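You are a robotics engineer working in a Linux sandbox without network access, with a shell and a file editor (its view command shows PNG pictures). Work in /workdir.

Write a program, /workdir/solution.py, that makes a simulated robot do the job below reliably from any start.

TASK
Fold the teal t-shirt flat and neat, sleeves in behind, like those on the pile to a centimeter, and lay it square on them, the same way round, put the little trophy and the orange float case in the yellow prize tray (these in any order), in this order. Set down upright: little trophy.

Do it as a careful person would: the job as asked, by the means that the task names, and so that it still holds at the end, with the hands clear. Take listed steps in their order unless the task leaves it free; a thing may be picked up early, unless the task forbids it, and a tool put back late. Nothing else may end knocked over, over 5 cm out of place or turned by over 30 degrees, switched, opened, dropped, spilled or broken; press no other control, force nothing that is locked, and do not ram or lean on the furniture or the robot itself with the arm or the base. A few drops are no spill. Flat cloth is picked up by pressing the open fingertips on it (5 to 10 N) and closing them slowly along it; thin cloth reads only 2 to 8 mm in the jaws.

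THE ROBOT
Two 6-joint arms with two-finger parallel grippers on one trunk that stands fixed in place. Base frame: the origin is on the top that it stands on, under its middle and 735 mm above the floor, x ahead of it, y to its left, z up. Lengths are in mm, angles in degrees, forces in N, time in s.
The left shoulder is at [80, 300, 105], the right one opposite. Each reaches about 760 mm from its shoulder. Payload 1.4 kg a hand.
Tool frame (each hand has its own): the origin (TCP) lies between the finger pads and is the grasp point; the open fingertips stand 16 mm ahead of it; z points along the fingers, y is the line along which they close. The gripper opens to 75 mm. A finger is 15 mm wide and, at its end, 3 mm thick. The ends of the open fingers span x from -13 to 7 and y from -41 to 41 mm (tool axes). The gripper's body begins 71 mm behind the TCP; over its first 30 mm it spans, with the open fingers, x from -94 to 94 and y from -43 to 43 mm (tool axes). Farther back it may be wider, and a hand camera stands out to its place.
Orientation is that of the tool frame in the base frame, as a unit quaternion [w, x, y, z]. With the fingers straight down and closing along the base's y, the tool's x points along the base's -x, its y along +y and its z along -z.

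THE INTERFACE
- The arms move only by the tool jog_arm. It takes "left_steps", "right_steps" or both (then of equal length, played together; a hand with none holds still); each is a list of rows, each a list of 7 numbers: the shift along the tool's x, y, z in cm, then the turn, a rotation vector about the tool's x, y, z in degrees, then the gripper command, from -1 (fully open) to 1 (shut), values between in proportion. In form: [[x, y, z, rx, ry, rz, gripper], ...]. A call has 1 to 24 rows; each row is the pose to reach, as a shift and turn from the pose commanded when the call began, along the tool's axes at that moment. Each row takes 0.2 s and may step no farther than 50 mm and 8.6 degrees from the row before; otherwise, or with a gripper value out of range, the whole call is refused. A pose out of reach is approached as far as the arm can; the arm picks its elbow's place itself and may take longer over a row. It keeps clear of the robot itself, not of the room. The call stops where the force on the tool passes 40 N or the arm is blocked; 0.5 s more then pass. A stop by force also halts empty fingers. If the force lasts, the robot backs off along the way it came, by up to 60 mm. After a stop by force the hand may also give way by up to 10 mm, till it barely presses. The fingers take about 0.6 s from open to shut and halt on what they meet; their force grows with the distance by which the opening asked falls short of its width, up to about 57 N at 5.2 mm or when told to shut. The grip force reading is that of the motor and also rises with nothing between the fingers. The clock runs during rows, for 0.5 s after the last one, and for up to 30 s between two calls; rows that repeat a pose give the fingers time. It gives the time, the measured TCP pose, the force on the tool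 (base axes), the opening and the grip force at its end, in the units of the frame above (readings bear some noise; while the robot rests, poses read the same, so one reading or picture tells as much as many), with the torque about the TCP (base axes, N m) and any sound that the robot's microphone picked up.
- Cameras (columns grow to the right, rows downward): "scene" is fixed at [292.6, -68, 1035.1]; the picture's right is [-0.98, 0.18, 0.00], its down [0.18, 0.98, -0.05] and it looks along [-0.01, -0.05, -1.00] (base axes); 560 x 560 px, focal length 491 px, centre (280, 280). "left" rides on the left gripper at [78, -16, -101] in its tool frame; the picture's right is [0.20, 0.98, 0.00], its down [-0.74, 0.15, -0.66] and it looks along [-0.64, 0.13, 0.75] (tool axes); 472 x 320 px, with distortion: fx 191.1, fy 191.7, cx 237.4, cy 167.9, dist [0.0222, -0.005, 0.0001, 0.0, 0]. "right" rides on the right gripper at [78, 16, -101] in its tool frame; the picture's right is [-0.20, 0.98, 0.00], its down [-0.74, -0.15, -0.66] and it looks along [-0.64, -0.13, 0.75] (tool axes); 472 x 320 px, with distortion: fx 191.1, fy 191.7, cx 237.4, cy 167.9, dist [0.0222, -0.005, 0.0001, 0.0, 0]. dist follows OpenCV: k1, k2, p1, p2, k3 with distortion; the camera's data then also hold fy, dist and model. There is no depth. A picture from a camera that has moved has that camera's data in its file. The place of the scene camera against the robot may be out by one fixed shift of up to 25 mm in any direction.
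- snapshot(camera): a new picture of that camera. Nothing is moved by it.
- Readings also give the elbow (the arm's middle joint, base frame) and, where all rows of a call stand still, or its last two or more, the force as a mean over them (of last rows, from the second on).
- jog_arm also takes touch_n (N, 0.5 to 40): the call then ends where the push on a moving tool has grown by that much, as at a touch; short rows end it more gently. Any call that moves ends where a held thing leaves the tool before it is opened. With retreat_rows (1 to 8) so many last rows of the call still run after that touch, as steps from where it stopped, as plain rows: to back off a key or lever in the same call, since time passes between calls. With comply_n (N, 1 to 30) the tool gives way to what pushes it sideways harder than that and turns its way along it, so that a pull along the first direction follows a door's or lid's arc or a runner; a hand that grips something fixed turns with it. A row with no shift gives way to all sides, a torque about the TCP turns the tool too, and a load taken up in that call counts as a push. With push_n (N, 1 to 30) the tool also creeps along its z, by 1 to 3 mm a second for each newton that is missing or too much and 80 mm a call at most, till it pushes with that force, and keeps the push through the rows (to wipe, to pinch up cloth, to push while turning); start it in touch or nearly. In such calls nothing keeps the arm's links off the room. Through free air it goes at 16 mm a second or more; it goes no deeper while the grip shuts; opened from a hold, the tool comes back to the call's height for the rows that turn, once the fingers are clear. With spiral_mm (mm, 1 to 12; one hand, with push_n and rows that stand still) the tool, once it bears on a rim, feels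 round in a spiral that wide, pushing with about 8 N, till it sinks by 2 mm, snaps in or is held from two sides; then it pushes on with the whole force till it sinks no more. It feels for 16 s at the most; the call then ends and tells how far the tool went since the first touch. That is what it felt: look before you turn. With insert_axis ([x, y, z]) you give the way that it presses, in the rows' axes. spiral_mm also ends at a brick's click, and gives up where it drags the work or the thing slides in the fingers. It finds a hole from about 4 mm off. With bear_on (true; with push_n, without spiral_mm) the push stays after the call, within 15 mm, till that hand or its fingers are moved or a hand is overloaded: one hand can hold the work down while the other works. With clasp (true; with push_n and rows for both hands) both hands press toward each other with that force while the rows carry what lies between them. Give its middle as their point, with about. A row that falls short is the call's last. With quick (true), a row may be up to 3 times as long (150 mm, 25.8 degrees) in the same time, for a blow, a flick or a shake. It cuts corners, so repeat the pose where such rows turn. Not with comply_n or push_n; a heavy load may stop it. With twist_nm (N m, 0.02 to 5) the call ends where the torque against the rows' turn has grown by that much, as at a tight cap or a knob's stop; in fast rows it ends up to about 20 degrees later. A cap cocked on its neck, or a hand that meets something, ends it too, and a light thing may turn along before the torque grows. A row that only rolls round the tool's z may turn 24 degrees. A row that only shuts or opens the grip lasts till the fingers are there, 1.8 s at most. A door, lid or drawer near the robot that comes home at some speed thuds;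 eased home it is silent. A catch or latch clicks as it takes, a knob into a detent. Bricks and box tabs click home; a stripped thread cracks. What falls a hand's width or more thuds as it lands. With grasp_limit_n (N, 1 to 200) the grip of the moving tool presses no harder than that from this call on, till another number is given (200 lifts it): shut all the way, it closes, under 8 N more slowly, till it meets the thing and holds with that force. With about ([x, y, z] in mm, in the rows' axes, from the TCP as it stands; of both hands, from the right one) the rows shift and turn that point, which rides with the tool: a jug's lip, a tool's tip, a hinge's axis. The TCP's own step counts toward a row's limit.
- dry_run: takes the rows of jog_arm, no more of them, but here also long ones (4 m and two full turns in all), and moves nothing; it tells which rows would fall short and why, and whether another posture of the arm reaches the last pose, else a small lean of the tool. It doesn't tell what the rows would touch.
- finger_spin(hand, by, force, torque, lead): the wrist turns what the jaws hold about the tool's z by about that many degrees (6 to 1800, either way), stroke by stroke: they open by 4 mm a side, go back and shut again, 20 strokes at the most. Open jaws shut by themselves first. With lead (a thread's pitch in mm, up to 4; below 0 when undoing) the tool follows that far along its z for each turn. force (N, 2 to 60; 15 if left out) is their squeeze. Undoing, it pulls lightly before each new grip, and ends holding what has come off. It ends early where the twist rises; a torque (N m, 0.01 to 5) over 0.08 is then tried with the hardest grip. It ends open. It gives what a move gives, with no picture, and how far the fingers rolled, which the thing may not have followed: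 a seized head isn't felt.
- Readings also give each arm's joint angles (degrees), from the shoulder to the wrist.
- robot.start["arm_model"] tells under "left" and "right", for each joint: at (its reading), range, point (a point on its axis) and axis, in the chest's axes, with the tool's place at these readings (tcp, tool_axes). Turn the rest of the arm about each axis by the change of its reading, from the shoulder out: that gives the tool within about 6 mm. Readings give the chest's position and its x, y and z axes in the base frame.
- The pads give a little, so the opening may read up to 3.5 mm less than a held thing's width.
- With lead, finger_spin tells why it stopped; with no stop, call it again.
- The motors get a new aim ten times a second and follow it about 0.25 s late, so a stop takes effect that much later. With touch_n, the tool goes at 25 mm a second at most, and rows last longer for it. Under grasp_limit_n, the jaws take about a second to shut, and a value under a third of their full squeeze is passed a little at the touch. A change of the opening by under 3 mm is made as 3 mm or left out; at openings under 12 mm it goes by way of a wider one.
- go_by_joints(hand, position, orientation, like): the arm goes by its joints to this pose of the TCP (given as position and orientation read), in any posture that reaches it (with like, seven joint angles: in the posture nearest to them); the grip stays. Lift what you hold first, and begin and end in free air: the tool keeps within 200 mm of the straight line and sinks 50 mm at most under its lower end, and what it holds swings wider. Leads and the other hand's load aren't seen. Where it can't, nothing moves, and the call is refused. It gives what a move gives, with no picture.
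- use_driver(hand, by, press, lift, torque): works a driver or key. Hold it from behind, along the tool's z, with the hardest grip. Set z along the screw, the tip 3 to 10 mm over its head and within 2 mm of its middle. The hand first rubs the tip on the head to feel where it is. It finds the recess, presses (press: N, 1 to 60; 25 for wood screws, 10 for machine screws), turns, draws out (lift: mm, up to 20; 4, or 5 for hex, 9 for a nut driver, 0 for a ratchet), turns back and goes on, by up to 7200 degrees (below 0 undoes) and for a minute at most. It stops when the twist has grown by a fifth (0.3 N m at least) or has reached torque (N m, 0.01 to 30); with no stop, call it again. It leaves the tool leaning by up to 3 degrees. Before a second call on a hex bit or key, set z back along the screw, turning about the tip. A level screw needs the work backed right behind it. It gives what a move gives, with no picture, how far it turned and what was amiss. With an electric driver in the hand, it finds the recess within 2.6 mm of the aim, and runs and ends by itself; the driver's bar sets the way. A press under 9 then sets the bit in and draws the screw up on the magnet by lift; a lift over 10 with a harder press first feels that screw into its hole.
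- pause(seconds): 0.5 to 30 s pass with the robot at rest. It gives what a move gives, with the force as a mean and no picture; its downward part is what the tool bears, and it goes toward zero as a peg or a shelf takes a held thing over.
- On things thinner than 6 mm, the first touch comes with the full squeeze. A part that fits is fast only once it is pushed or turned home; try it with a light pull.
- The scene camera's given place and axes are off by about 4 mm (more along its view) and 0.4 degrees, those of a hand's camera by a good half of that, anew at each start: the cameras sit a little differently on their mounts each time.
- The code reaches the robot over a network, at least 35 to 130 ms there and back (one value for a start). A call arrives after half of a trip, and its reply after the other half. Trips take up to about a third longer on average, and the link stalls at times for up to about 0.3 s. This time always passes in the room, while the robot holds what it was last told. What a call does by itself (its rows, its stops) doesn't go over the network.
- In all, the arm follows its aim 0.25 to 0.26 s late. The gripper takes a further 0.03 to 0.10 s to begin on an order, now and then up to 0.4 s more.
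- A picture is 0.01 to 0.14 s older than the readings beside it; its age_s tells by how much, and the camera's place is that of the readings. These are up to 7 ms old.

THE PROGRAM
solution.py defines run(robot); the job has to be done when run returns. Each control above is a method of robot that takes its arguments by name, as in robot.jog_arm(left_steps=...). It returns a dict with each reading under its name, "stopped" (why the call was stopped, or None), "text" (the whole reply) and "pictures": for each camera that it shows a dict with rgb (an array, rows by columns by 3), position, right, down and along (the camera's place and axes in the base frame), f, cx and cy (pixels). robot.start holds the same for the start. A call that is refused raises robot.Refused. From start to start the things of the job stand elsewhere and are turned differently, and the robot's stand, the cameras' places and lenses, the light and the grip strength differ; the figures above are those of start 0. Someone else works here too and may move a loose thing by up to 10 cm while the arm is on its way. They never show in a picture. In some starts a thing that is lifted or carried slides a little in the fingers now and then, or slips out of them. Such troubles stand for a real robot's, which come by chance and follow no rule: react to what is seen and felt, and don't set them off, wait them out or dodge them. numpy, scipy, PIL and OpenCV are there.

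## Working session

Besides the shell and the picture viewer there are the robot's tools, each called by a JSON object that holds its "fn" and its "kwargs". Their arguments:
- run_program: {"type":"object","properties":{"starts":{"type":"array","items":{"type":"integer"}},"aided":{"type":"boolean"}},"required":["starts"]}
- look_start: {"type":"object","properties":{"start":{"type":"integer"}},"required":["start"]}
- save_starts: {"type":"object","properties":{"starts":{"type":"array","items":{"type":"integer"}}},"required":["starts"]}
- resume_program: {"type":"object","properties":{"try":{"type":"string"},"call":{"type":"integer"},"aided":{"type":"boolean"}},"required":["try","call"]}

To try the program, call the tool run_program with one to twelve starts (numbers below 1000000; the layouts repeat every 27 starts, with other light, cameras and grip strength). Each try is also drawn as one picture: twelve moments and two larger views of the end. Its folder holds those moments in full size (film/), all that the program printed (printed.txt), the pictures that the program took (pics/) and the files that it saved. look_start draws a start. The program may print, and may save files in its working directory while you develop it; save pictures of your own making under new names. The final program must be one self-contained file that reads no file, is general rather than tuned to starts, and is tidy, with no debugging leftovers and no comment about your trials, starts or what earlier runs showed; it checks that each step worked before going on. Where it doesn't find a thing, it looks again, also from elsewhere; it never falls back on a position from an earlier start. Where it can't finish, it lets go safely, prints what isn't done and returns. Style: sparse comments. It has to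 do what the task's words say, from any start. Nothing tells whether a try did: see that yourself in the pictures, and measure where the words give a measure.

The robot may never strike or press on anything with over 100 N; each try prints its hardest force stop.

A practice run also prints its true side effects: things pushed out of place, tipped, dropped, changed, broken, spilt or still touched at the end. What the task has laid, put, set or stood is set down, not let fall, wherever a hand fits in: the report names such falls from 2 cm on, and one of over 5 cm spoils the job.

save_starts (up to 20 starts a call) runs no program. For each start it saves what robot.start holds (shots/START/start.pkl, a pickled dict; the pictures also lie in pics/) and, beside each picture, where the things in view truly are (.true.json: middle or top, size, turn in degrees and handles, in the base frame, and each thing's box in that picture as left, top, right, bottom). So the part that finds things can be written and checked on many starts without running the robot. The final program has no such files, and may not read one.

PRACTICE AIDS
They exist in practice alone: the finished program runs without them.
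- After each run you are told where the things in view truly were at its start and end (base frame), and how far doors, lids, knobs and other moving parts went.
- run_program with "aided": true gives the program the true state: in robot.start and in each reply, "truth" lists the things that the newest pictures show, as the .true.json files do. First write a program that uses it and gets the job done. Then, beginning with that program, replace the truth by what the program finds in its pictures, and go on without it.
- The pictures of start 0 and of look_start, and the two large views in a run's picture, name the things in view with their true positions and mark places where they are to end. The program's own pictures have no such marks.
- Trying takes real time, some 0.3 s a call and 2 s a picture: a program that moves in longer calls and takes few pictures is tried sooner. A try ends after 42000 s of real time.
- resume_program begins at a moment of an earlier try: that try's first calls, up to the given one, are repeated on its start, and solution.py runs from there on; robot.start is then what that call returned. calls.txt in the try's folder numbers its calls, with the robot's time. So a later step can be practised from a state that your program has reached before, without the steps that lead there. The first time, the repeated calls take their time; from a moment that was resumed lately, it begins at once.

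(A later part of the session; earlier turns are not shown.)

```bash
cd /workdir; cat dev/src/d_find.py
```

```text
TRAY, TROPHY, CASE = 'yellow prize tray', 'little trophy', 'orange float case'
SIZES = {TRAY: (100, 130, 28), TROPHY: (34, 34, 52), CASE: (50, 34, 22)}
LEAST_FIT = {TRAY: 0.45, TROPHY: 0.15, CASE: 0.45}
TRAY_FLOOR = 4.0


def unit(deg):
    return rot(Z, deg)[:2, 0]


def block(length, width, low, high):
    return np.array([(a * length / 2, b * width / 2, z) for a in (1, -1) for b in (1, -1) for z in (low, high)], float)


def cone(*rings):
    return np.array([[*(r * unit(deg)), z] for r, z in rings for deg in range(0, 360, 30)])


# Convex parts, each with its colour; later ones hide earlier ones.
SHAPES = {TRAY: [('yellow', np.vstack([block(100, 118, 2, 28), block(88, 130, 2, 28)]))],
          TROPHY: [('black', block(34, 34, 0, 10)), ('gold', cone((7, 11), (3, 27))), ('gold', cone((7, 27), (12, 36), (14.5, 52)))],
          CASE: [('orange', block(50, 34, 0, 22)), ('white', block(42, 26, 22, 22))]}
# In the tray the trophy mirrors the yellow, all but the top of its base.
IN_TRAY = {TROPHY: [('grey', block(30, 30, 12, 12))] + [('any', part) for _, part in SHAPES[TROPHY][1:]], CASE: SHAPES[CASE]}


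def ramp(x, low, high):
    return np.clip((x - low) / (high - low), 0, 1)


def colour_votes(view, near):
    """For each colour, how much each pixel speaks for it (up to 1) or against it (down to -1)."""
    around = view.project(with_z([near[:2] + r * unit(deg) for r in (30, 50, 80, 110) for deg in range(0, 360, 10)], 0))
    seen = view.sees(around)
    shade = view.light / np.percentile(view.sample(view.light, around[seen]) if seen.sum() > 9 else view.light, 60)
    r, g, b = np.moveaxis(view.rgb / (view.light[..., None] + 10), -1, 0)
    warm, red, dark = ramp(r - b, 0.28, 0.5), ramp(r - g, 0.14, 0.28), ramp(shade, 0.75, 0.45)
    bright = ramp(shade, 1.0, 1.15)
    votes = dict(yellow=2 * warm * ramp(r - g, 0.32, 0.22) - 1 + np.maximum(dark, red) * (1 - warm * ramp(r - g, 0.32, 0.22)),
                 orange=2 * red * ramp(shade, 0.45, 0.7) * ramp(r - g, 0.65, 0.5) - 1,
                 white=(1 - np.maximum(red, warm)) * (0.3 + 0.7 * bright - 1.3 * dark) - 0.5 * np.maximum(red, warm),
                 black=2 * dark * (1 - warm * ramp(view.light, 25, 60)) - 1,
                 gold=1.5 * np.maximum(warm, ramp(shade, 1.15, 1.35)) - 1 + 0.7 * dark * (1 - warm),
                 grey=2 * ramp(r - b, 0.48, 0.32) * ramp(shade, 1.15, 0.9) - 1, any=0.0)
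    return {colour: (vote * view.free).astype(np.float32) for colour, vote in votes.items()}


def fit_score(looks, parts, pose, floor, halo=0.0):
    """How well the pictures agree with the parts at a pose; with `halo`, like colours all round count against it."""
    total = weight = 0.0
    for view, votes in looks:
        corners = [view.project(np.c_[placed(pose, part[:, :2]), part[:, 2] + floor]) for _, part in parts]
        low = np.clip(np.vstack(corners).min(0) - 6, 0, view.light.shape[::-1]).astype(int)
        high = np.clip(np.vstack(corners).max(0) + 7, 0, view.light.shape[::-1]).astype(int)
        if np.any(high - low < 4):
            continue
        window = np.s_[low[1]:high[1], low[0]:high[0]]
        labels = np.zeros((high - low)[::-1], np.uint8)
        for k, uv in enumerate(corners):
            cv2.fillConvexPoly(labels, cv2.convexHull(np.round((uv - low) * 16).astype(np.int32)), k + 1, shift=4)
        scale = (np.linalg.norm(view.pos - with_z(pose, 0)) / view.f[0]) if halo else view.pos[2] / view.f[0]
        total += scale * sum(votes[colour][window][labels == k + 1].sum() for k, (colour, _) in enumerate(parts))
        if halo:
            rim = (cv2.dilate(labels, np.ones((9, 9))) > 0) & (cv2.dilate(labels, np.ones((3, 3))) == 0)
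            total -= scale * halo * np.maximum(votes[parts[0][0]][window][rim], 0).sum()
            telling = np.isin(labels, [k + 1 for k, (colour, _) in enumerate(parts) if colour != 'any'])
            weight += scale * max(view.free[window][telling].sum(), 0.4 * telling.sum())
    return total / max(weight, 1) if halo else total


def climb(score, pose, steps):
    best = score(pose)
    for step in steps:
        for _ in range(12):
            tried = [pose + step * way for way in np.vstack([np.eye(3), -np.eye(3)]) * [1, 1, 2]]
            values = [score(other) for other in tried]
            if max(values) <= best:
                break
            best, pose = max(values), tried[np.argmax(values)]
    return best, pose


def locate(views, name, near, span, floor=0.0, parts=None):
    """The pose of a thing within `span` of a place, and how well it fits, up to 1."""
    parts = parts or SHAPES[name]
    looks = [(view, colour_votes(view, near)) for view in views]
    xs, ys = (at + np.arange(-span - 60, span + 61, 2.0) for at in near[:2])
    colour, size = parts[0][0], min(SIZES[name][:2])
    tops = [view.top_view(votes[colour], xs, ys, floor + parts[0][1][:, 2].mean()) for view, votes in looks]
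    hits = sum(np.maximum(top, 0) * seen for top, seen in tops)
    spots = (cv2.GaussianBlur(hits, (0, 0), size / 6) - cv2.GaussianBlur(hits, (0, 0), size / 2.5))[30:-30, 30:-30]
    peaks = np.argwhere((spots == cv2.dilate(spots, np.ones((13, 13)))) & (spots > 0.25 * spots.max()))
    found = [(-1.0, np.array(near, float))]

    def score(pose):
        return fit_score(looks, parts, pose, floor)

    steps = size / 3 * np.arange(-1.5, 2)
    for i, j in sorted(peaks + 30, key=lambda peak: -spots[tuple(peak - 30)])[:6]:
        starts = [np.array([xs[i] + dx, ys[j] + dy, yaw]) for dx in steps for dy in steps for yaw in range(0, 180, 30)]
        rough = max((climb(score, pose, [size / 8]) for pose in sorted(starts, key=score)[-6:]), key=lambda fit: fit[0])
        pose = climb(score, rough[1], [2, 1, 0.5])[1]
        found.append((fit_score(looks, parts, pose, floor, halo=1.0), pose))
    fit, pose = max(found, key=lambda fit: fit[0])
    return pose, fit


def search(bot, name, scene, tray=None):
    """Finds a thing outside the tray in the scene picture, or else with the right hand's camera from several places."""
    view = scene
    for tip in ([330, -330, 170], [300, -150, 170], [280, -450, 170], [400, -420, 130], None):
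        for arm in bot.arms:
            view.hide(block(140, 190, 0, 110) + [60, 270 * arm.side, 0])
        if tray is not None:
            view.hide(np.c_[placed(tray, block(90, 120, 0, 0)[:, :2]), [TRAY_FLOOR, 28] * 4])
        pose, fit = locate([view], name, np.array([400, -330, 0.0]), 300)
        log('search', name, pose, round(fit, 2), 'true', truth_of(name))  #D
        if FAKE: pose, fit = truth_of(name), 1  #D
        if fit > LEAST_FIT[name] or tip is None:
            break
        bot.travel(bot.right, tip, tool_axes(bearing(tip[:2] - bot.right.base), 15))
        view = bot.look(bot.right)
    if view is not scene:
        bot.park(bot.right)
    return pose if fit > LEAST_FIT[name] else None


def in_tray(views, tray):
    """The poses of the things that stand in the tray; the first picture is a close one."""
    found = {}
    poses = [np.r_[placed(tray, [u, v]), yaw] for u in range(-27, 28, 9) for v in range(-45, 46, 9) for yaw in range(0, 180, 30)]
    for name, count, least in ((TROPHY, 1, 0.15), (CASE, 2, 0.35)):
        looks = [(view, colour_votes(view, tray)) for view in views[:count]]

        def score(pose):
            return fit_score(looks, IN_TRAY[name], pose, TRAY_FLOOR, halo=0.3)

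        fit, pose = max((climb(score, pose, [4, 2, 1]) for pose in sorted(poses, key=score)[-4:]), key=lambda fit: fit[0])
        log('in tray', name, local(tray, pose), round(fit, 2), 'true', local(tray, truth_of(name)))  #D
        if fit > least and np.all(np.abs(local(tray, pose)) < np.array(SIZES[TRAY][:2]) / 2 - 14):
            found[name] = pose
            for _, part in SHAPES[name]:
                views[0].hide(np.c_[placed(pose, part[:, :2]), part[:, 2] + TRAY_FLOOR])
    return found


def look_into_tray(bot, tray):
    arm = bot.right
    heading = bearing(tray[:2] - arm.base)
    tip = with_z(arm.base + max(arm.distance(tray) + 10, 200) * unit(heading), 100)
    bot.travel(arm, tip, tool_axes(heading))
    bot.move({arm: [arm.aim.but(gap=72)] * 2})
    view = bot.look(arm)
    keep(view, 'r_into')  #D
    bot.park(arm)
    seen, fit = locate([view], TRAY, tray, 40)
    return in_tray([view, bot.scene()], seen if fit > LEAST_FIT[TRAY] else tray)


def survey(bot, tray_filled=False):
    """The poses of the tray and its two things, and the names of those that stand in it."""
    scene = bot.scene()
    keep(scene, 'S_survey')  #D
    tray = search(bot, TRAY, scene)
    inside = look_into_tray(bot, tray) if tray_filled and tray is not None else {}
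    found = {name: inside[name] if name in inside else search(bot, name, scene, tray) for name in (TROPHY, CASE)}
    return {name: pose for name, pose in {TRAY: tray, **found}.items() if pose is not None}, set(inside)


def clearance(points, boxes):
    """The least gap between the points and the upright boxes (pose, size); below zero where they overlap."""
    gaps = [np.inf]
    for pose, size in boxes:
        beyond = np.abs(local(pose, points)) - np.array(size[:2]) / 2
        if np.shape(points)[-1] == 3:
            beyond = np.c_[beyond, points[:, 2] - size[2]]
        gaps.append((np.linalg.norm(np.maximum(beyond, 0), axis=-1) + np.minimum(beyond.max(-1), 0)).min())
    return min(gaps)


# The outline of a t-shirt of the pile, with its collar toward -u.
PACKET = np.array([(-99.5, 0), (-101, 20), (-105, 35), (-110, 50), (-99, 62), (-90, 89), (-78, 92.5), (90, 91), (108, 76), (112.5, 20)])
PACKET = np.vstack([PACKET, PACKET[:0:-1] * [1, -1]])
PILE_SIZE = np.array([224.0, 186.0, 42.0])


# Where the fingertips go over a folded t-shirt, and which way the camera looks: for its edges, and for its print.
EDGE_LOOKS, PRINT_LOOKS = ((30, -45, 90), (-70, 0, 0), (30, 45, -90)), ((42, -8, -75), (42, 8, 75))


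def packet_views(bot, pose, top, looks=EDGE_LOOKS):
    """Pictures from above a folded t-shirt whose top is that high."""
    arm, views = bot.left, []
    for u, v, heading in looks:
        tip = with_z(placed(pose, [u, v]), max(top + 80, 115))
        outward = bearing(tip[:2] - arm.base)
        bot.travel(arm, tip, tool_axes(outward, 0, np.clip(wrapped(pose[2] + heading - outward), -100, 100)))
        if arm.aim.gap < 70:
            bot.move({arm: [arm.aim.but(gap=72)] * 2})
        views.append(bot.look(arm))
        keep(views[-1], 'l_packet')  #D
    bot.park(arm)
    return views


def spot_packet(views, guess, z, span, turned):
    grid = np.arange(-span, span + 1, 4.0)
    return match_outline(views, PACKET, z, guess[2] + np.arange(-turned, turned + 1, 3), guess[0] + grid, guess[1] + grid)


def fit_pile(bot, pile):
    """The pose of the pile's top t-shirt from close by; None if it isn't near there."""
    for _ in range(3):
        views = packet_views(bot, pile, PILE_SIZE[2])
        if FAKE: return true_pile()  #D
        rough = spot_packet(views, pile, 27, 112, 30)[1]
        seen, share = fit_pose(views, rough, *edge_points(PACKET, 5), (8, 27), (24, 14, 10))
        log('pile', seen, share, 'true', true_pile())  #D
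        moved, pile = np.linalg.norm(seen[:2] - pile[:2]), seen
        if share > 0.45 and moved < 30:
            return pile
    return None


def find_pile(bot, shirt):
    views = []
    for tip in ([230, 350, 175], [330, 440, 150], [350, 290, 150], [200, 440, 175]):
        bot.travel(bot.left, tip, tool_axes(bearing(tip[:2] - bot.left.base), 10))
        views.append(bot.look(bot.left))
        keep(views[-1], 'l_first')  #D
        for part in (OUTLINE[:, 0] < 190, np.abs(OUTLINE[:, 1]) < 170):
            views[-1].hide(with_z(placed(shirt, OUTLINE[part]), CLOTH_Z))
        score, pile = spot_packet(views, np.array([400, 400, 0]), 27, 300, 36)
        log('pile?', pile, score / len(views))  #D
        if FAKE: return true_pile()  #D
        pile = fit_pile(bot, pile) if len(views) > 1 and score > 0.8 else None
        if pile is not None:
            return pile
    raise Trouble('the pile of t-shirts was not found')


def slope(at, edge):
    seen = np.isfinite(edge)
    return theilslopes(edge[seen], at[seen])[0]


def measure_packet(views, pose, z):
    """The pose of the box round a folded t-shirt, and its length and width; NaN for a length that isn't seen."""
    us, vs = np.arange(-75, 96, 5.0), np.arange(-70, 71, 4.0)
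    for reach in (24, 18):
        left, right = (side_line(views, pose, us, v, z, reach) for v in (95, -95))
        fold, collar = end_line(views, pose, 112, vs, 1, z, reach), end_line(views, pose, -104, vs, -1, z, reach)
        if min(np.isfinite(edge).sum() for edge in (left, right, collar)) < 8:
            raise Trouble('the edges of the folded t-shirt were not seen')
        low = np.array([np.nanpercentile(collar, 3), np.nanpercentile(right, 15)])
        size = np.array([np.nanpercentile(fold, 85) if np.isfinite(fold).sum() > 7 else np.nan, np.nanpercentile(left, 85)]) - low
        pose = np.r_[placed(pose, low + np.where(np.isnan(size), PILE_SIZE[:2], size) / 2),
                     pose[2] + np.degrees(slope(us, left) + slope(us, right)) / 2]
    return pose, size


def find_print(views, near, z):
    """The middle of the yellow print, in space, and the bearing across it; None if it isn't wholly seen."""
    xs, ys = (at + np.arange(-110, 111, 1.5) for at in near[:2])
    H, g, slants = np.diag([0, 0, 0.1]), 0.1 * z * Z, []
    for view in views:
        top, seen = view.top_view(colour_votes(view, near)['yellow'] - view.teal.clip(0, 1), xs, ys, z)
        count, labels, stats, _ = cv2.connectedComponentsWithStats((top > 0.4).astype(np.uint8))
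        blob = labels == 1 + np.argmax(stats[1:, cv2.CC_STAT_AREA]) if count > 1 else labels > 0
        if 600 < blob.sum() < 1900 and seen[cv2.dilate(blob.astype(np.uint8), np.ones((5, 5))) > 0].all():
            i, j = np.nonzero(blob)
            (a, b), (_, c) = np.cov(xs[i], ys[j])
            slants.append(near[2] + wrapped(np.degrees(np.arctan2(2 * b, a - c)) / 2 - 90 - near[2], 180))
            ray = np.array([xs[i].mean(), ys[j].mean(), z]) - view.pos
            across = np.eye(3) - np.outer(ray, ray) / (ray @ ray)
            H, g = H + across, g + across @ view.pos
    log('print', slants, np.linalg.solve(H, g) if slants else None)  #D
    return np.r_[np.linalg.solve(H, g)[:2], np.mean(slants)] if slants else None
```

```bash
cd /workdir; cat dev/src/e_fold.py
```

```text
EDGE, NORMAL = edge_points(OUTLINE, 6)
SLEEVE_TIP, HEM_CORNER = HALF[8], HALF[11]
HALF_STRIP, FOLD_Z = 91.5, (5, 8)
P = dict(apex=(95, 48), endz=(22, 24), lines=(102, 107, 91, 92), end=474, top=66, lean=35, bias=2, back=0, along=-8, slack=0, lag=14, near=6.5,  #D
         hem={1: ((14.5, 6), 28, 105, 14, 0), -1: ((14.5, 6), 28, 105, 14, 0)}, stroke=((30, 10, 18), (12, 15, 18)), hemway=90)  #D

# Where the open fingers come down, their axes and opening, their way while closing, and the way farther into the cloth.
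Pinch = namedtuple('Pinch', 'xy R gap shift deeper')


def hover(bot, aims):
    """Brings the fingertips exactly over their places on the cloth."""
    for arm, aim in aims.items():
        if np.linalg.norm(arm.aim.tip - aim.tip) > 60:
            bot.travel(arm, aim.tip + 65 * Z, aim.R)
    for height in (34, 22, 17):
        bot.move({arm: [aim.shifted(height * Z)] for arm, aim in aims.items()})
        if bot.trim(aims) < 2 and height < 30:
            break


def touch_down(bot, aims):
    hover(bot, aims)
    bot.move({arm: [aim.shifted(6 * Z), aim.but(press=2.5)] for arm, aim in aims.items()})
    for arm in aims:
        arm.aim = arm.aim.but(tip=with_z(arm.aim.tip, bot.where(arm)[0][2]))


def rise(bot, arms, height=55):
    bot.move({arm: [arm.aim.shifted(z * Z, press=0) for z in (2, 18, height)] for arm in arms})


def slide(bot, pose, goal, spots, z):
    """Presses lightly on the cloth at each arm's spot and slides it to the goal."""
    aims, ways = {}, {}
    for arm, uv in spots.items():
        for farther in range(0, 100, 10):
            a, b = (with_z(placed(at, np.add(uv, [farther, 0])), z) for at in (pose, goal))
            far = max((a, b), key=arm.distance)
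            aims[arm] = Aim(a, upright(arm, far + 20 * Z, roll=-0.6 * bearing(far[:2] - arm.base) * (uv[0] < 150)), 30, 0)
            if not any(arm.cramped(tip, aims[arm].R) for tip in (a, b)):
                break
        ways[arm] = (b - a) * (1 + 7 / (np.linalg.norm(b - a) + 3))
    touch_down(bot, aims)
    bot.move({arm: [arm.aim.but(press=3.5), arm.aim.shifted(way, press=3.5)] for arm, way in ways.items()}, step=20)
    rise(bot, spots)
    bot.park(*spots)


def shut_along(bot, shifts, press):
    k = int(max(arm.aim.gap for arm in shifts) / 7)
    bot.move({arm: [arm.aim.shifted(with_z(shift, 0) * i / k, gap=arm.aim.gap * (1 - i / k), press=press) for i in [*range(k + 1), k]]
              for arm, shift in shifts.items()})


def pinch(bot, pinches, z=0.0, least=0.8):
    """Pinches up the cloth with each hand, and tells where its two fingertips came down."""
    touched, left = {}, pinches
    for attempt in range(4):
        touch_down(bot, {arm: Aim(with_z(p.xy + 5 * attempt * p.deeper, z), p.R, p.gap, 0) for arm, p in left.items()})
        for arm, p in left.items():
            tip, R = bot.where(arm)
            touched[arm] = tip[:2] + np.outer([1, -1], R[:2, 1]) * p.gap / 2
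        shut_along(bot, {arm: p.shift for arm, p in left.items()}, 6 + attempt)
        log('gaps', [bot.opening(a) for a in left])  #D
        left = {arm: p for arm, p in left.items() if bot.opening(arm) < least}
        if not left:
            return touched
        for arm in left: peek(bot, arm, 'miss')  #D
        bot.move({arm: [arm.aim.shifted(3 * Z, gap=p.gap, press=0), arm.aim.shifted(25 * Z, gap=p.gap, press=0)] for arm, p in left.items()})
    raise Trouble('the cloth could not be pinched up')


def check_held(bot, arms):
    if any(bot.opening(arm) < 0.4 for arm in arms):
        raise Trouble('the cloth slipped out of the fingers')


def let_go(bot, ways, gap):
    """Opens the hands and draws them out along their ways, which strokes the pinched cloth flat."""
    bot.move({arm: [arm.aim.shifted(with_z(way * share, z), gap=gap) for share, z in ((0, 1), (0, 2), (1, 7), (1, 25), (1, 60))]
              for arm, way in ways.items()}, step=30)
    views = [bot.look(arm) for arm in ways]
    bot.park(*ways)
    return views


class Shirt:
    """The t-shirt on the table: its pose, and those of its edges that lie still."""

    def __init__(self, pose):
        self.pose, self.points, self.normals = pose, EDGE, NORMAL
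        self.half = {1: None, -1: None}

    def track(self, view, guess=None, least=0.25):
        guess = self.pose if guess is None else guess
        self.pose, share = fit_pose([view], guess, self.points, self.normals, 3)
        log('track', self.pose, round(share, 2))  #D
        if FAKE: self.pose, share = np.array(guess, float), 1  #D
        if share < least:
            raise Trouble('the t-shirt does not lie as it should')

    def follow(self, view):
        """Like track, but the arms may hide the cloth for the moment."""
        pose, share = fit_pose([view], self.pose, self.points, self.normals, 3)
        log('track', pose, round(share, 2))  #D
        if share > 0.12 and not FAKE:
            self.pose = pose

    def lift_side(self, side):
        keep = self.points[:, 1] * side < 60
        self.points, self.normals = self.points[keep], self.normals[keep]

    def add_fold(self, views, side):
        us = np.arange(20.0, 426, 6)
        vs = side_line(views, self.pose, us, side * (HALF_STRIP + 4), FOLD_Z, 30)
        if FAKE: vs = us * 0 + side * 92  #D
        seen = np.isfinite(vs)
        log('fold', side, vs[::6])  #D
        if seen.mean() < 0.5:
            raise Trouble('a side did not fold in')
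        self.points = np.vstack([self.points, np.c_[us, vs][seen]])
        self.normals = np.vstack([self.normals, np.tile([0, side], (seen.sum(), 1))])
        self.half[side] = side * np.interp(np.arange(437), us[seen], vs[seen])


def folding_place(bot, shirt, side, things):
    """Where both hands reach a side of the t-shirt best, with the cloth clear of all else, and what that costs."""
    arm, other = bot.arms[::side]
    edge = shirt.points[::2]
    best = np.inf, None
    for x in range(60, 140, 5):
        for y in range(-100, 101, 5):
            goal = np.array([x, y, 0.0])
            gap = clearance(placed(goal, edge), things)
            cost = (0.5 * max(0, other.distance(placed(goal, [424, 154 * side])) - 595) + 0.03 * np.linalg.norm(goal[:2] - shirt.pose[:2])
                    + max(0, 145 - arm.distance(placed(goal, SLEEVE_TIP * [1, side]))) + 2.5 * max(0, 14 - gap) + 0.05 * abs(y))
            if cost < best[0]:
                best = cost, goal
    return best


def fold_side(bot, shirt, side):
    """Lays one side with its sleeve over the back: the near hand takes the sleeve, the far one the hem."""
    arm, other = bot.arms[::side]

    def spot(u, v):
        return placed(shirt.pose, [u, v * side])

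    out, corner = unit(shirt.pose[2] + 103 * side), unit(shirt.pose[2] + 45 * side)
    inset, gap, closing, shift, roll = P['hem'][side]
    sleeve, hem = spot(*SLEEVE_TIP) - 9 * out, spot(*(HEM_CORNER - inset))
    R = upright(other, with_z(hem, 10), tilt=38) if closing is None else leaning(other, with_z(hem, 10), shirt.pose[2] + closing * side, 38)
    touched = pinch(bot, {other: Pinch(hem, R, gap, -shift * unit(shirt.pose[2] + (closing or 0) * side), -corner),
                          arm: Pinch(sleeve, upright(arm, with_z(sleeve, 20), closing=bearing(out)), 28, -14 * out, -out)})
    grips = {hand: min(local(shirt.pose, tips) * [1, side], key=lambda uv: uv[1]) for hand, tips in touched.items()}
    starts = {hand: hand.aim.but(press=0) for hand in grips}
    begins = {hand: local(shirt.pose, hand.aim.tip) * [1, side] for hand in grips}
    second = shirt.half[-side] is not None
    lines = np.array([P['lines'][second], P['lines'][2 + (side > 0)]], float)
    if second:
        lines += np.clip(0.7 * (HALF_STRIP - 1 - np.array([shirt.half[-side][a:b].mean() for a, b in ((40, 180), (260, 400))])), -6, 6)
    ends = {hand: 2 * line - grips[hand][1] for hand, line in zip((arm, other), lines)}
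    log('grips', grips[arm], grips[other], 'lines', lines)  #D
    shirt.lift_side(side)

    def at(hand, t):
        """The hands rise and sink about as far as they advance, so that the cloth isn't pulled along the table."""
        (u, v), start, k = begins[hand], starts[hand], hand is other
        share = max(0, t - 0.18) / 0.82 if k else t
        gone, left = (v - ends[hand]) * share, (v - ends[hand]) * (1 - share)
        z = min(start.tip[2] + 3 + 8 * min(1, 6 * t) + gone, P['apex'][k], P['endz'][k] + 0.9 * left)
        tip = with_z(spot(u - (0 if k else P['back']) * t, v - gone), z)
        if k:
            return Aim(tip, rot(start.R[:, 2], roll * side * share) @ start.R, 0, 0)
        return Aim(tip, tilted(arm, tip, rot(Z, -26 * side * t) @ start.R, 30 * min(1, t / 0.75)), 0, 0)

    for part in (range(6), range(6, 11), range(11, 15), range(15, 17)):
        bot.move({hand: [at(hand, k / 16) for k in part] for hand in grips}, step=45)
        check_held(bot, grips)
        view = bot.scene()
        shirt.follow(view)
    keep(view, 'S_held'); peek(bot, other, 'held'); log('held', np.array([local(shirt.pose, bot.where(h)[0])[1] * side for h in (arm, other)]), np.array([*ends.values()]))  #D
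    ways = {}
    for hand, (length, z, gap), way in zip((arm, other), P['stroke'], (90, P['hemway'])):
        low, way = hand.aim.but(tip=with_z(hand.aim.tip, z + 4 * (second and hand is arm))), with_z(length * unit(shirt.pose[2] - way * side), 0)
        ways[hand] = [low, low.but(gap=gap), low.but(gap=gap), low.shifted(way / 2, gap=gap), low.shifted(way + 2 * Z, gap=gap), low.shifted(way + 20 * Z, gap=gap), low.shifted(way + 60 * Z, gap=gap)]
    bot.move(ways)
    views = [bot.look(other)]
    keep(bot.look(arm), arm.name[0] + '_cuff')  #D
    bot.park(*ways)
    view = bot.scene()
    show(bot, 'flap', view); keep(views[0], other.name[0] + '_flap')  #D
    shirt.track(view)
    shirt.add_fold([view, views[0]], side)
    return view


def fold_in_half(bot, shirt, view):
    """Draws the shoulders low over the strip to its hem, so that the sleeves end inside and the front on top."""
    yaw, pinches, corners = shirt.pose[2], {}, {}
    for arm in bot.arms:
        vs = np.arange(8.0, 76, 3)
        off = end_line([view], shirt.pose, -2, vs * arm.side, -1, 3, 30) - np.interp(vs, HALF[:6, 1], HALF[:6, 0])
        vs = arm.side * side_line([view], shirt.pose, np.arange(20.0, 50, 3), HALF_STRIP * arm.side, FOLD_Z, 30)
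        if FAKE: off, vs = np.zeros(9), np.full(9, 91)  #D
        if min(np.isfinite(off).sum(), np.isfinite(vs).sum()) < 3:
            raise Trouble('a shoulder of the t-shirt was not seen')
        corners[arm] = np.array([9 + np.nanmedian(off), arm.side * np.nanmedian(vs)])
        out = unit(yaw + 132 * arm.side)
        pinches[arm] = Pinch(placed(shirt.pose, corners[arm]) - 10 * out, tool_axes(yaw - 138 * arm.side, P['lean']), 38, -19 * out, -out)
    touched = pinch(bot, pinches, z=3, least=1.0)
    grips = {arm: max(local(shirt.pose, tips), key=lambda uv: uv[0]) for arm, tips in touched.items()}
    starts = {arm: local(shirt.pose, arm.aim.tip) for arm in grips}
    shoulders = np.mean([*corners.values()], 0)
    us = np.arange(240, 390)
    middle = np.polyval(np.polyfit(us, (shirt.half[1] - shirt.half[-1])[us] / 2, 1), 400)
    log('corners', *corners.values(), 'grips', *grips.values(), 'middle', middle)  #D

    def at(arm, share, z):
        u, v = starts[arm]
        u += (P['end'] + 2 * (shoulders[0] - 9) - grips[arm][0] - u) * share
        v += 7 * arm.side * min(1, 4 * share) + (middle + P['bias'] - shoulders[1]) * share
        return Aim(with_z(placed(shirt.pose, [u, v]), z), tool_axes(yaw - (138 - 96 * share) * arm.side, P['lean']), 0, 0)

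    top = P['top']
    bot.move({arm: [at(arm, *point) for point in ((0, 12), (0.05, 30), (0.22, top - 15), (0.46, top - 5), (0.7, top), (0.89, top))] for arm in grips})
    check_held(bot, grips)
    bot.trim(grips)
    bot.move({arm: [at(arm, *point) for point in ((0.95, top - 10), (0.99, 40), (1, 20))] for arm in grips})
    show(bot, 'halfheld'); state('halfheld', shirt.pose)  #D
    let_go(bot, {arm: 22 * unit(yaw + 48 * arm.side) for arm in grips}, 22)
    show(bot, 'half'); state('half', shirt.pose)  #D
    return np.r_[placed(shirt.pose, [361 + shoulders[0] - 9, middle]), yaw + 180]


def fold(bot, pose, things):
    """Folds the t-shirt on the table, and tells about where the packet lies."""
    shirt = Shirt(pose)
    first = min((1, -1), key=lambda side: folding_place(bot, shirt, side, things)[0])
    for side in (first, -first):
        cost, goal = folding_place(bot, shirt, side, things)
        log('goal', goal, cost)  #D
        arm, other = bot.arms[::side]
        spots = {arm: (50, 125 * side), other: (50, -125 * side)} if side == first else {other: (70, -60 * side), arm: (330, -60 * side)}
        if np.linalg.norm(goal[:2] - shirt.pose[:2]) > 6:
            slide(bot, shirt.pose, goal, spots, 0 if side == first else 4)
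            shirt.track(bot.scene(), goal)
        view = fold_side(bot, shirt, side)
    return fold_in_half(bot, shirt, view)
```

```bash
cd /workdir; cat dev/src/f_stack.py dev/src/g_main.py
```

```text
PACKET_Z = 6, 14


def shove(bot, arm, pose, goal, z=7.0, force=4.0):
    """Presses the open fingers on the packet's middle and slides and turns it to the goal."""
    a, b = with_z(pose, z), with_z(goal, z)
    angle, length = wrapped(goal[2] - pose[2]), np.linalg.norm(b - a)
    # The packet lags behind the hand, in its turn less so while it also slides.
    angle += np.clip(2 * angle, -6, 6) * (1 - 0.8 * min(1, length / 80)) + 0.06 * angle
    b = b + (b - a) * 9 / (length + 4)
    first, last = (bearing(p[:2] - arm.base) for p in (a, b))
    R = rot(Z, (first + last - angle) / 2) @ FINGERS_DOWN
    R = within_reach(arm, max((a, b), key=arm.distance) + 12 * Z, R)
    bot.travel(arm, a + 90 * Z, R)
    bot.move({arm: [Aim(a + 45 * Z, R, 70, 0)]})
    bot.trim([arm])
    bot.move({arm: [Aim(a + 10 * Z, R, 70, 0), Aim(a, R, 70, force - 1)]}, step=15)
    level = bot.where(arm)[0][2]
    log('shove', arm.name, pose, goal, 'level', level, 'tilt', np.degrees(np.arccos(-R[2, 2])))  #D
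    count = int(max(abs(angle) / 7.5, np.linalg.norm(b - a) / 22)) + 1
    bot.move({arm: [Aim(with_z(a + (b - a) * t, level), rot(Z, angle * t) @ R, 70, force) for t in np.linspace(0, 1, count + 1)]})
    rise(bot, [arm], 80)
    bot.park(arm)


def packet_on_table(bot, guess, closely=True):
    """The packet's pose and size, and the pictures of it."""
    views = [bot.scene()]
    keep(views[0], 'S_packet')  #D
    if FAKE: return np.array(guess), np.array([224, 186]), packet_views(bot, guess, 25)  #D
    score, pose = spot_packet(views, guess, 10, 160, 30)
    log('spot', pose, score)  #D
    if score < 0.85 or closely:
        views += packet_views(bot, pose if score > 0.85 else guess, 25)
        score, pose = spot_packet(views, guess, 10, 160, 30)
    if score < 0.5:
        raise Trouble('the folded t-shirt was not found')
    pose, size = measure_packet(views, pose, PACKET_Z)
    log('packet', pose, size, score); state('packet', pose)  #D
    return pose, size, views


def move_packet(bot, pose, goal, closely=False):
    shove(bot, min(bot.arms, key=lambda arm: max(arm.distance(pose), arm.distance(goal))), pose, goal)
    return packet_on_table(bot, goal, closely)


def beside(pile):
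    return np.r_[placed(pile, [0, -272]), pile[2]]


def turn_round(bot, pose, pile, things):
    """Slides the packet to a free place and turns it about the same way round as the pile."""
    spots = np.stack(np.meshgrid(np.arange(220, 380, 10.0), np.arange(-80, 160, 10.0)), -1).reshape(-1, 2)
    room = min(spots, key=lambda xy: 10 * max(0, 170 - clearance(xy, things)) + 0.2 * np.linalg.norm(xy - beside(pile)[:2])
               + max(0, min(arm.distance(xy) for arm in bot.arms) - 360))
    pose = move_packet(bot, pose, np.r_[room, pose[2]])[0]
    for _ in range(4):
        pose = move_packet(bot, pose, np.r_[room, pile[2]])[0]
        if abs(wrapped(pile[2] - pose[2])) < 20:
            return pose
    raise Trouble('the folded t-shirt could not be turned round')


def bring_beside(bot, pose, pile):
    """Slides the packet square to the pile's right."""
    for _ in range(4):
        pose, size, views = move_packet(bot, pose, beside(pile), True)
        angle, off = abs(wrapped(pile[2] - pose[2])), np.abs(local(beside(pile), pose))
        if angle < 2.5 and off[0] < 7 and off[1] < 15:
            break
    if angle > 10 or off.max() > 30:
        raise Trouble('the folded t-shirt could not be brought to the pile')
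    return pose, size, views


def edge_axes(yaw, lean):
    """Closing across the packet, with the fingers leaning toward its middle."""
    return rot(Z, yaw - 90) @ rot(Y, -lean) @ rot(Z, 90) @ FINGERS_DOWN


def take_edge(bot, arm, inner, yaw, wide=44):
    """Pinches the packet's left edge whole: one fingertip presses at `inner`, the other closes along the table."""
    def at(gap, z, press=0):
        R = within_reach(arm, with_z(inner, 10), edge_axes(yaw, min(35, np.degrees(np.arcsin(7 / max(gap, 10))))))
        half = R[:, 1] * np.sign(R[:2, 1] @ unit(yaw + 90)) * max(gap, 8) / 2
        return Aim(with_z(inner + half[:2], z + abs(half[2])), R, gap, press)

    bot.travel(arm, *at(wide, 90)[:2])
    for z in (55, 40):
        bot.move({arm: [at(wide, z)]})
        bot.trim([arm])
    bot.move({arm: [at(wide, 10), at(wide, 0, 3)]}, step=15)
    z = min(0, bot.where(arm)[0][2] - at(wide, 0).tip[2])
    bot.move({arm: [at(gap, z, 6) for gap in (wide, 38, 32, 26, 21, 17, 14, 12, 10, 6, 0, 0)]})
    log('edge gap', bot.opening(arm), 'z', z, bot.where(arm)[0] - with_z(inner, 0))  #D


def draw_onto_pile(bot, pose, views, pile):
    """Takes the packet by its left edge, lifts that edge over the pile and draws the rest after it."""
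    arm, along = bot.left, P['along']
    edge = side_line(views, pose, np.arange(-28.0, 13, 4), 94, PACKET_Z)
    if FAKE: edge = np.full(9, 94)  #D
    if np.isfinite(edge).sum() < 3:
        raise Trouble('the left edge of the folded t-shirt was not seen')
    for bite in (30, 33, 36):
        take_edge(bot, arm, placed(pose, [along, np.nanmedian(edge) - bite]), pose[2])
        if bot.opening(arm) > 2.5:
            break
        bot.move({arm: [arm.aim.shifted(z * Z, gap=44, press=0) for z in (3, 4, 70)]})
    else:
        raise Trouble('the folded t-shirt could not be gripped')
    peek(bot, arm, 'edge'); corners_log(bot, 'edge', pile)  #D
    first, last = (local(frame, bot.where(arm)[0])[1] for frame in (pile, pose))
    last += P['slack']
    for part in (((first, 30), (first + 10, 100), (first + 50, 150), (-50, 155)), ((last - 60, 150),),
                 ((last - 26, 112), (last - 10, 75), (last, 56))):
        bot.move({arm: [Aim(with_z(placed(pile, [along, v]), z), edge_axes(pile[2], 30), 0, 0) for v, z in part]}, step=25)
        check_held(bot, [arm])
        bot.trim([arm])
        peek(bot, arm, 'over')  #D
    log('CORN hand', local(pile, bot.where(arm)[0]), last)  #D
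    let_go(bot, {arm: 25 * unit(pile[2] + 90)}, 24)
    corners_log(bot, 'laid', pile)  #D


def stroke(bot, xy, way, yaw):
    """Presses lightly on the t-shirt that lies on the pile, and draws its cloth along by about `way`."""
    arm = bot.left
    a = with_z(xy, 48)
    b = a + with_z(way * (1 + P['lag'] / np.linalg.norm(way)), 0)
    R = leaning(arm, max((a, b), key=arm.distance) + 12 * Z, yaw + 90)
    bot.travel(arm, a + 80 * Z, R)
    bot.move({arm: [Aim(a + 45 * Z, R, 24, 0)]})
    bot.trim([arm])
    bot.move({arm: [Aim(a + 10 * Z, R, 24, 0), Aim(a, R, 24, 2)]}, step=15)
    level = bot.where(arm)[0][2]
    bot.move({arm: [Aim(with_z(p, level), R, 24, 3) for p in (a, b)]}, step=10)
    log('CORN stroke', placed(np.r_[0, 0, -yaw], way), 'hand', placed(np.r_[0, 0, -yaw], (bot.where(arm)[0] - a)[:2]), level)  #D
    rise(bot, [arm], 60)


def print_pose(bot, pose, z):
    seen = find_print(packet_views(bot, pose, z + 8, PRINT_LOOKS), np.r_[placed(pose, [42, 0]), pose[2]], z)
    if FAKE: return np.r_[placed(pose, [42, 0]) + (z > 30) * 7, pose[2]]  #D
    if seen is None:
        seen = find_print(packet_views(bot, pose, z + 30, EDGE_LOOKS + PRINT_LOOKS), np.r_[placed(pose, [42, 0]), pose[2]], z)
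    if seen is None:
        raise Trouble('the print of the folded t-shirt was not seen')
    return seen


def square_up(bot, pile, middle):
    """Strokes the t-shirt on the pile into its place; `middle` is its pose in the frame of its print."""
    spots = np.array([(u, v) for u in (-62, 70) for v in (-56, 56)], float)
    for attempt in range(4):
        seen = print_pose(bot, pile, 62)
        pose = np.r_[placed(seen, middle[:2]), seen[2] + middle[2]]
        ways = placed(pile, spots) - placed(pose, spots)
        miss = np.linalg.norm(ways, axis=1)
        log('on pile', local(pile, pose), round(wrapped(pose[2] - pile[2]), 1), miss); corners_log(bot, 'onpile', pile)  #D
        if attempt == 3 or miss.max() < P['near']:
            return miss.max()
        outward = (ways * (placed(pose, spots) - pose[:2])).sum(1) / np.linalg.norm(spots, axis=1)
        for k in np.argsort(-outward - miss)[:2]:
            if miss[k] > 4:
                stroke(bot, placed(pose, spots[k]), ways[k], pile[2])


def stack(bot, pose, pile, things):
    pose = turn_round(bot, pose, pile, things)
    pile = fit_pile(bot, pile)
    if pile is None:
        raise Trouble('the pile of t-shirts is not where it was')
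    pose, size, views = bring_beside(bot, pose, pile)
    seen = print_pose(bot, pose, 22)
    log('fish in packet', local(pose, seen), wrapped(seen[2] - pose[2])); corners_log(bot, 'before', pile)  #D
    draw_onto_pile(bot, pose, views, pile)
    miss = square_up(bot, pile, np.r_[local(seen, pose), pose[2] - seen[2]])
    packet_views(bot, pile, 70)  #D
    if miss > 10:
        raise Trouble(f'it lies {miss:.0f} mm off the pile')
    if np.nanmax(np.abs(size - PILE_SIZE[:2])) > 14:
        raise Trouble(f'it is folded to {size[0]:.0f} by {size[1]:.0f} mm, unlike those on the pile')


CARRY_Z = 40.0


def finger_points(tip, R, gap):
    """Points along the edges of both fingers."""
    edges = np.linspace(FINGER[:4] * [0.8, 0.6, 1] - [0, 0, 3], FINGER[4:], 8).reshape(-1, 3) + [0, gap / 2, 0] - TIP
    return np.vstack([edges, edges * [1, -1, 1]]) @ R.T + tip


def way_around(a, b, obstacle, room=70):
    """The places from a to b, by a detour where the straight line comes too near the obstacle."""
    def nearest(places):
        line = np.vstack([np.linspace(p, q, 30) for p, q in zip([a] + places, places)])
        return np.linalg.norm(line - obstacle, axis=1).min()

    ways = [[b]] + [[obstacle + r * unit(deg), b] for r in (85, 110, 140) for deg in range(0, 360, 20)]
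    room = min(room, *(np.linalg.norm(p - obstacle) - 2 for p in (a, b)))
    return min(ways, key=lambda way: 20 * max(0, room - nearest(way)) + np.linalg.norm(np.diff([a] + way, axis=0), axis=1).sum())


def choose_grasp(arm, name, pose, others):
    """The axes and the width for gripping a small thing low down, leaning as little as may be."""
    tip, options = with_z(pose, 2), []
    outward = bearing(tip[:2] - arm.base)
    for quarter in range(4):
        heading, width = pose[2] + 90 * quarter, SIZES[name][1 - quarter % 2]
        for lean in range(0, 51, 3) if abs(wrapped(heading - outward)) < 100 else []:
            R = tool_axes(heading, lean)
            if arm.reaches(tip + (CARRY_Z + 6) * Z, R) and not arm.cramped(tip, R):
                room = clearance(finger_points(tip, R, width + 24), others)
                options.append((lean + 0.4 * width + 0.1 * abs(wrapped(heading - outward)) + 5 * max(0, 10 - room), R, width))
                break
    if not options:
        raise Trouble(f'the {name} is out of reach')
    return min(options, key=lambda option: option[0])[1:]


def look_closely(bot, arm, name, near, floor=0.0):
    view = bot.look(arm)
    pose, fit = locate([view], name, near, 110, floor)
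    keep(view, 'r_close_' + name.split()[-1]); log('close', name, pose, round(fit, 2), 'true', truth_of(name))  #D
    if FAKE: return np.array(near)  #D
    if fit < LEAST_FIT[name]:
        raise Trouble(f'the {name} is not where it was')
    return pose


def pick(bot, arm, name, pose, others):
    """Grips a small thing low down and lifts it; tells where the fingers were and how wide it is."""
    for _ in range(5):
        R, width = choose_grasp(arm, name, pose, others)
        gap = min(75, width + 30)
        if np.linalg.norm(arm.aim.tip[:2] - pose[:2]) > 1 and arm.aim.tip[2] < 80:
            bot.move({arm: [arm.aim.but(tip=with_z(arm.aim.tip, 85))]})
        bot.travel(arm, with_z(pose, 85), R)
        bot.move({arm: [arm.aim.but(gap=gap)] * 2})
        seen = look_closely(bot, arm, name, pose)
        moved, pose = np.linalg.norm(seen[:2] - pose[:2]), seen
        if moved > 15:
            continue
        R, width = choose_grasp(arm, name, pose, others)
        gap = min(75, width + 30)
        for z in (64, 36):
            bot.move({arm: [Aim(with_z(pose, z), R, gap, 0)]})
            bot.trim([arm])
        seen = look_closely(bot, arm, name, pose)
        moved, pose = np.linalg.norm(seen[:2] - pose[:2]), seen
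        if moved < 8:
            break
    else:
        raise Trouble(f'the {name} did not stay in its place')
    bot.move({arm: [Aim(with_z(pose, 18), R, gap, 0)]})
    bot.trim([arm])
    bot.move({arm: [Aim(with_z(pose, 5), R, gap, 0), Aim(with_z(pose, 2), R, gap, 1.5)]})
    grip = Aim(with_z(pose, bot.where(arm)[0][2] + 1), R, gap, 0)
    bot.move({arm: [grip]})
    for _ in range(4):
        before = bot.opening(arm)
        bot.move({arm: [grip.but(gap=0)] * 4}, grasp_limit_n=20)
        if before - bot.opening(arm) < 1:
            break
    grip = grip.but(tip=with_z(pose, bot.where(arm)[0][2]), gap=0)
    log('grip', name, grip.tip, 'gap', bot.opening(arm), 'tilt', np.degrees(np.arccos(-R[2, 2])))  #D
    if FAKE: bot.read[arm.name + '_finger_gap'] = width  #D
    if not width - 4.5 < bot.opening(arm) < width + 3:
        raise Trouble(f'the {name} was not gripped squarely')
    bot.move({arm: [grip.shifted(10 * Z), grip.shifted(CARRY_Z * Z)]}, step=15)
    return grip, width


def choose_slot(arm, name, grip, width, tray, others):
    """Where in the tray to set a thing down, and the hand's axes there; None if this grip allows no place."""
    inside = np.array(SIZES[TRAY][:2]) / 2 - 4
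    length = sum(SIZES[name][:2]) - width
    body = block(length, width, 0, SIZES[name][2]) @ rot(Z, bearing(grip.R[:2, 1]) + 90).T
    fingers = finger_points(grip.tip[2] * Z, grip.R, width + 10)
    options = []
    for angle in range(-180, 180, 10):
        shape = np.vstack([body, fingers]) @ rot(Z, angle).T + TRAY_FLOOR * Z
        for along in (-34, -28, -22, 22, 28, 34):
            slot = with_z(placed(tray, [0, along]), 0)
            points = shape + slot
            room = min((inside - np.abs(local(tray, points[points[:, 2] < 31]))).min(), clearance(points, others))
            off = abs(wrapped(bearing(grip.R[:2, 1]) + angle - 90 - bearing(slot[:2] - arm.base)))
            if room > 2 and off < 125:
                options.append((0.05 * off - min(room, 11) - 0.03 * abs(along) - 0.01 * arm.distance(slot) * (name == TROPHY), slot, angle))
    for _, slot, angle in sorted(options, key=lambda option: option[0])[:40]:
        R = rot(Z, angle) @ grip.R
        if not arm.cramped(slot, R) and all(arm.reaches(slot + z * Z, R) for z in (5, CARRY_Z + 6)):
            return slot, R
    return None


def nearer_place(arm, grip, others):
    """A free place on the table from which a thing can be gripped upright, and the hand's axes there."""
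    places = [np.array([x, y, 0.0]) for x in range(340, 481, 20) for y in range(-380, -100, 20)]
    for place in sorted(places, key=lambda p: 3 * max(0, 90 - clearance(p[None, :2], others)) + abs(arm.distance(p) - 400)):
        R = rot(Z, bearing(place[:2] - arm.base) - bearing(grip.tip[:2] - arm.base)) @ grip.R
        if all(arm.reaches(place + z * Z, R) for z in (2, CARRY_Z + 6)):
            return place, R
    return with_z(grip.tip, 0), grip.R


def carry(bot, arm, goal, avoid):
    """Takes the held thing level to the goal, and is done turning before the hand comes near its own foot."""
    start = arm.aim
    corners = [start.tip[:2]] + ([goal.tip[:2]] if avoid is None else way_around(start.tip[:2], goal.tip[:2], avoid[:2]))
    line = np.vstack([np.linspace(a, b, int(np.linalg.norm(b - a) / 30) + 2)[1:] for a, b in zip(corners, corners[1:])])
    turned = next((k for k, xy in enumerate(line, 1) if k > 1 and arm.distance(xy) < 260), len(line))
    bot.move({arm: [start.toward(goal, min(1, k / turned)).but(tip=with_z(xy, goal.tip[2])) for k, xy in enumerate(line, 1)]}, step=32)


def set_down(bot, arm, goal, level, width):
    """Lowers the held thing till it stands, with the fingertips at about that level, and leaves it."""
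    def at(z, press=0):
        return goal.but(tip=with_z(goal.tip, z), press=press)

    for z in (goal.tip[2] - 4, level + 12):
        bot.trim([arm])
        bot.move({arm: [at(z)]})
    bot.move({arm: [at(level + 3), at(level - 1, 2)]}, step=6)
    rest = at(bot.where(arm)[0][2] + 1)
    log('set', bot.where(arm)[0] - at(level).tip, bot.opening(arm))  #D
    bot.move({arm: [rest, rest.but(gap=width + 8), rest.but(gap=width + 8)]})
    bot.move({arm: [rest.shifted(z * Z, gap=width + wider) for z, wider in ((6, 10), (14, 16), (40, 16), (85, 16))]}, step=25)
    peek(bot, arm, 'set')  #D
    bot.park(arm)


def put_in_tray(bot, name, found):
    arm, tray = bot.right, found[TRAY]
    others = {other: (found[other], SIZES[other]) for other in found if other not in (name, TRAY)}
    avoid = found.get(TROPHY) if name == CASE else None
    grip, width = pick(bot, arm, name, found[name], [*others.values(), (tray, SIZES[TRAY])])
    for _ in range(4):
        slot = choose_slot(arm, name, grip, width, tray, others.values())
        place, R = slot or nearer_place(arm, grip, [*others.values(), (tray, SIZES[TRAY])])
        goal = Aim(with_z(place, grip.tip[2] + CARRY_Z), R, 0, 0)
        carry(bot, arm, goal, avoid)
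        if FAKE: bot.read[arm.name + '_finger_gap'] = width  #D
        if abs(bot.opening(arm) - width) > 6:
            raise Trouble(f'the {name} slipped out of the fingers')
        if slot is None:
            break
        seen, fit = locate([bot.look(arm), bot.scene()], TRAY, tray, 110)
        peek(bot, arm, 'tray'); log('tray', seen, fit, 'true', truth_of(TRAY), 'slot', local(truth_of(TRAY), place))  #D
        if fit < LEAST_FIT[TRAY] or np.linalg.norm(seen[:2] - tray[:2]) < 8:
            break
        seen[2] = tray[2] + wrapped(seen[2] - tray[2], 180)
        for other, (pose, size) in others.items():
            if clearance(pose[None, :2], [(tray, SIZES[TRAY])]) < 0:
                others[other] = np.r_[placed(seen, local(tray, pose)), pose[2] + seen[2] - tray[2]], size
        tray = seen
    set_down(bot, arm, goal, grip.tip[2] + TRAY_FLOOR * (slot is not None), width)


def fill_tray(bot):
    for attempt in range(8):
        found, inside = survey(bot, attempt > 0)
        if FAKE: inside = [TROPHY, CASE][:attempt]  #D
        left = [name for name in (TROPHY, CASE) if name not in inside]
        ready = [name for name in left if name in found and TRAY in found]
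        if attempt == 7 or not ready:
            break
        try:
            put_in_tray(bot, min(ready, key=lambda name: bot.right.distance(found[name])), found)
        except Trouble as trouble:
            log('trouble', trouble)  #D
            withdraw(bot, 60)
    if left:
        raise Trouble('not seen standing in the tray: ' + ', '.join(left))


def withdraw(bot, gap):
    """Sets down what the hands hold, opens them and takes them away."""
    for arm in bot.arms:
        bot.adopt(arm, arm.aim.gap)
        if arm.aim.gap == 0 and bot.opening(arm) > 0.8:
            with suppress(Trouble, bot.robot.Refused):
                bot.move({arm: [arm.aim.but(tip=with_z(arm.aim.tip, min(arm.aim.tip[2], 5)))]}, touch_n=5)
    for arm in bot.arms:
        for _ in range(2):
            with suppress(Trouble, bot.robot.Refused):
                bot.adopt(arm, arm.aim.gap)
                if arm.aim.tip[2] < 190:
                    wide = max(min(gap, bot.opening(arm) + 25), bot.opening(arm))
                    bot.move({arm: [arm.aim.shifted(z * Z, gap=wide) for z in (1, 2, 3, max(10, 95 - arm.aim.tip[2]))]})
                bot.park(arm)
                break


def do_shirt(bot):
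    pose = calibrate(bot)
    save_cal(bot)  #D
    pile = find_pile(bot, pose)
    pole = [(np.array([0, 0, deg]), (92, 38, 999)) for deg in range(0, 180, 45)]
    things = [(at, SIZES[name]) for name, at in survey(bot)[0].items()] + pole + [(pile, PILE_SIZE + [6, 16, 0])]
    stack(bot, fold(bot, pose, things), pile, things)


def run(robot):
    P.update(**eval(variant(robot)))  #D
    bot = Bot(robot)
    for job, step in (('the t-shirt', do_shirt), ('the prize tray', fill_tray)):
        try:
            step(bot)
        except (Trouble, robot.Refused, ArithmeticError, LookupError, ValueError, cv2.error) as trouble:
            log('FAILED', __import__('traceback').format_exc())  #D
            print(f'Not done, {job}: {trouble}')
            withdraw(bot, 30)
```

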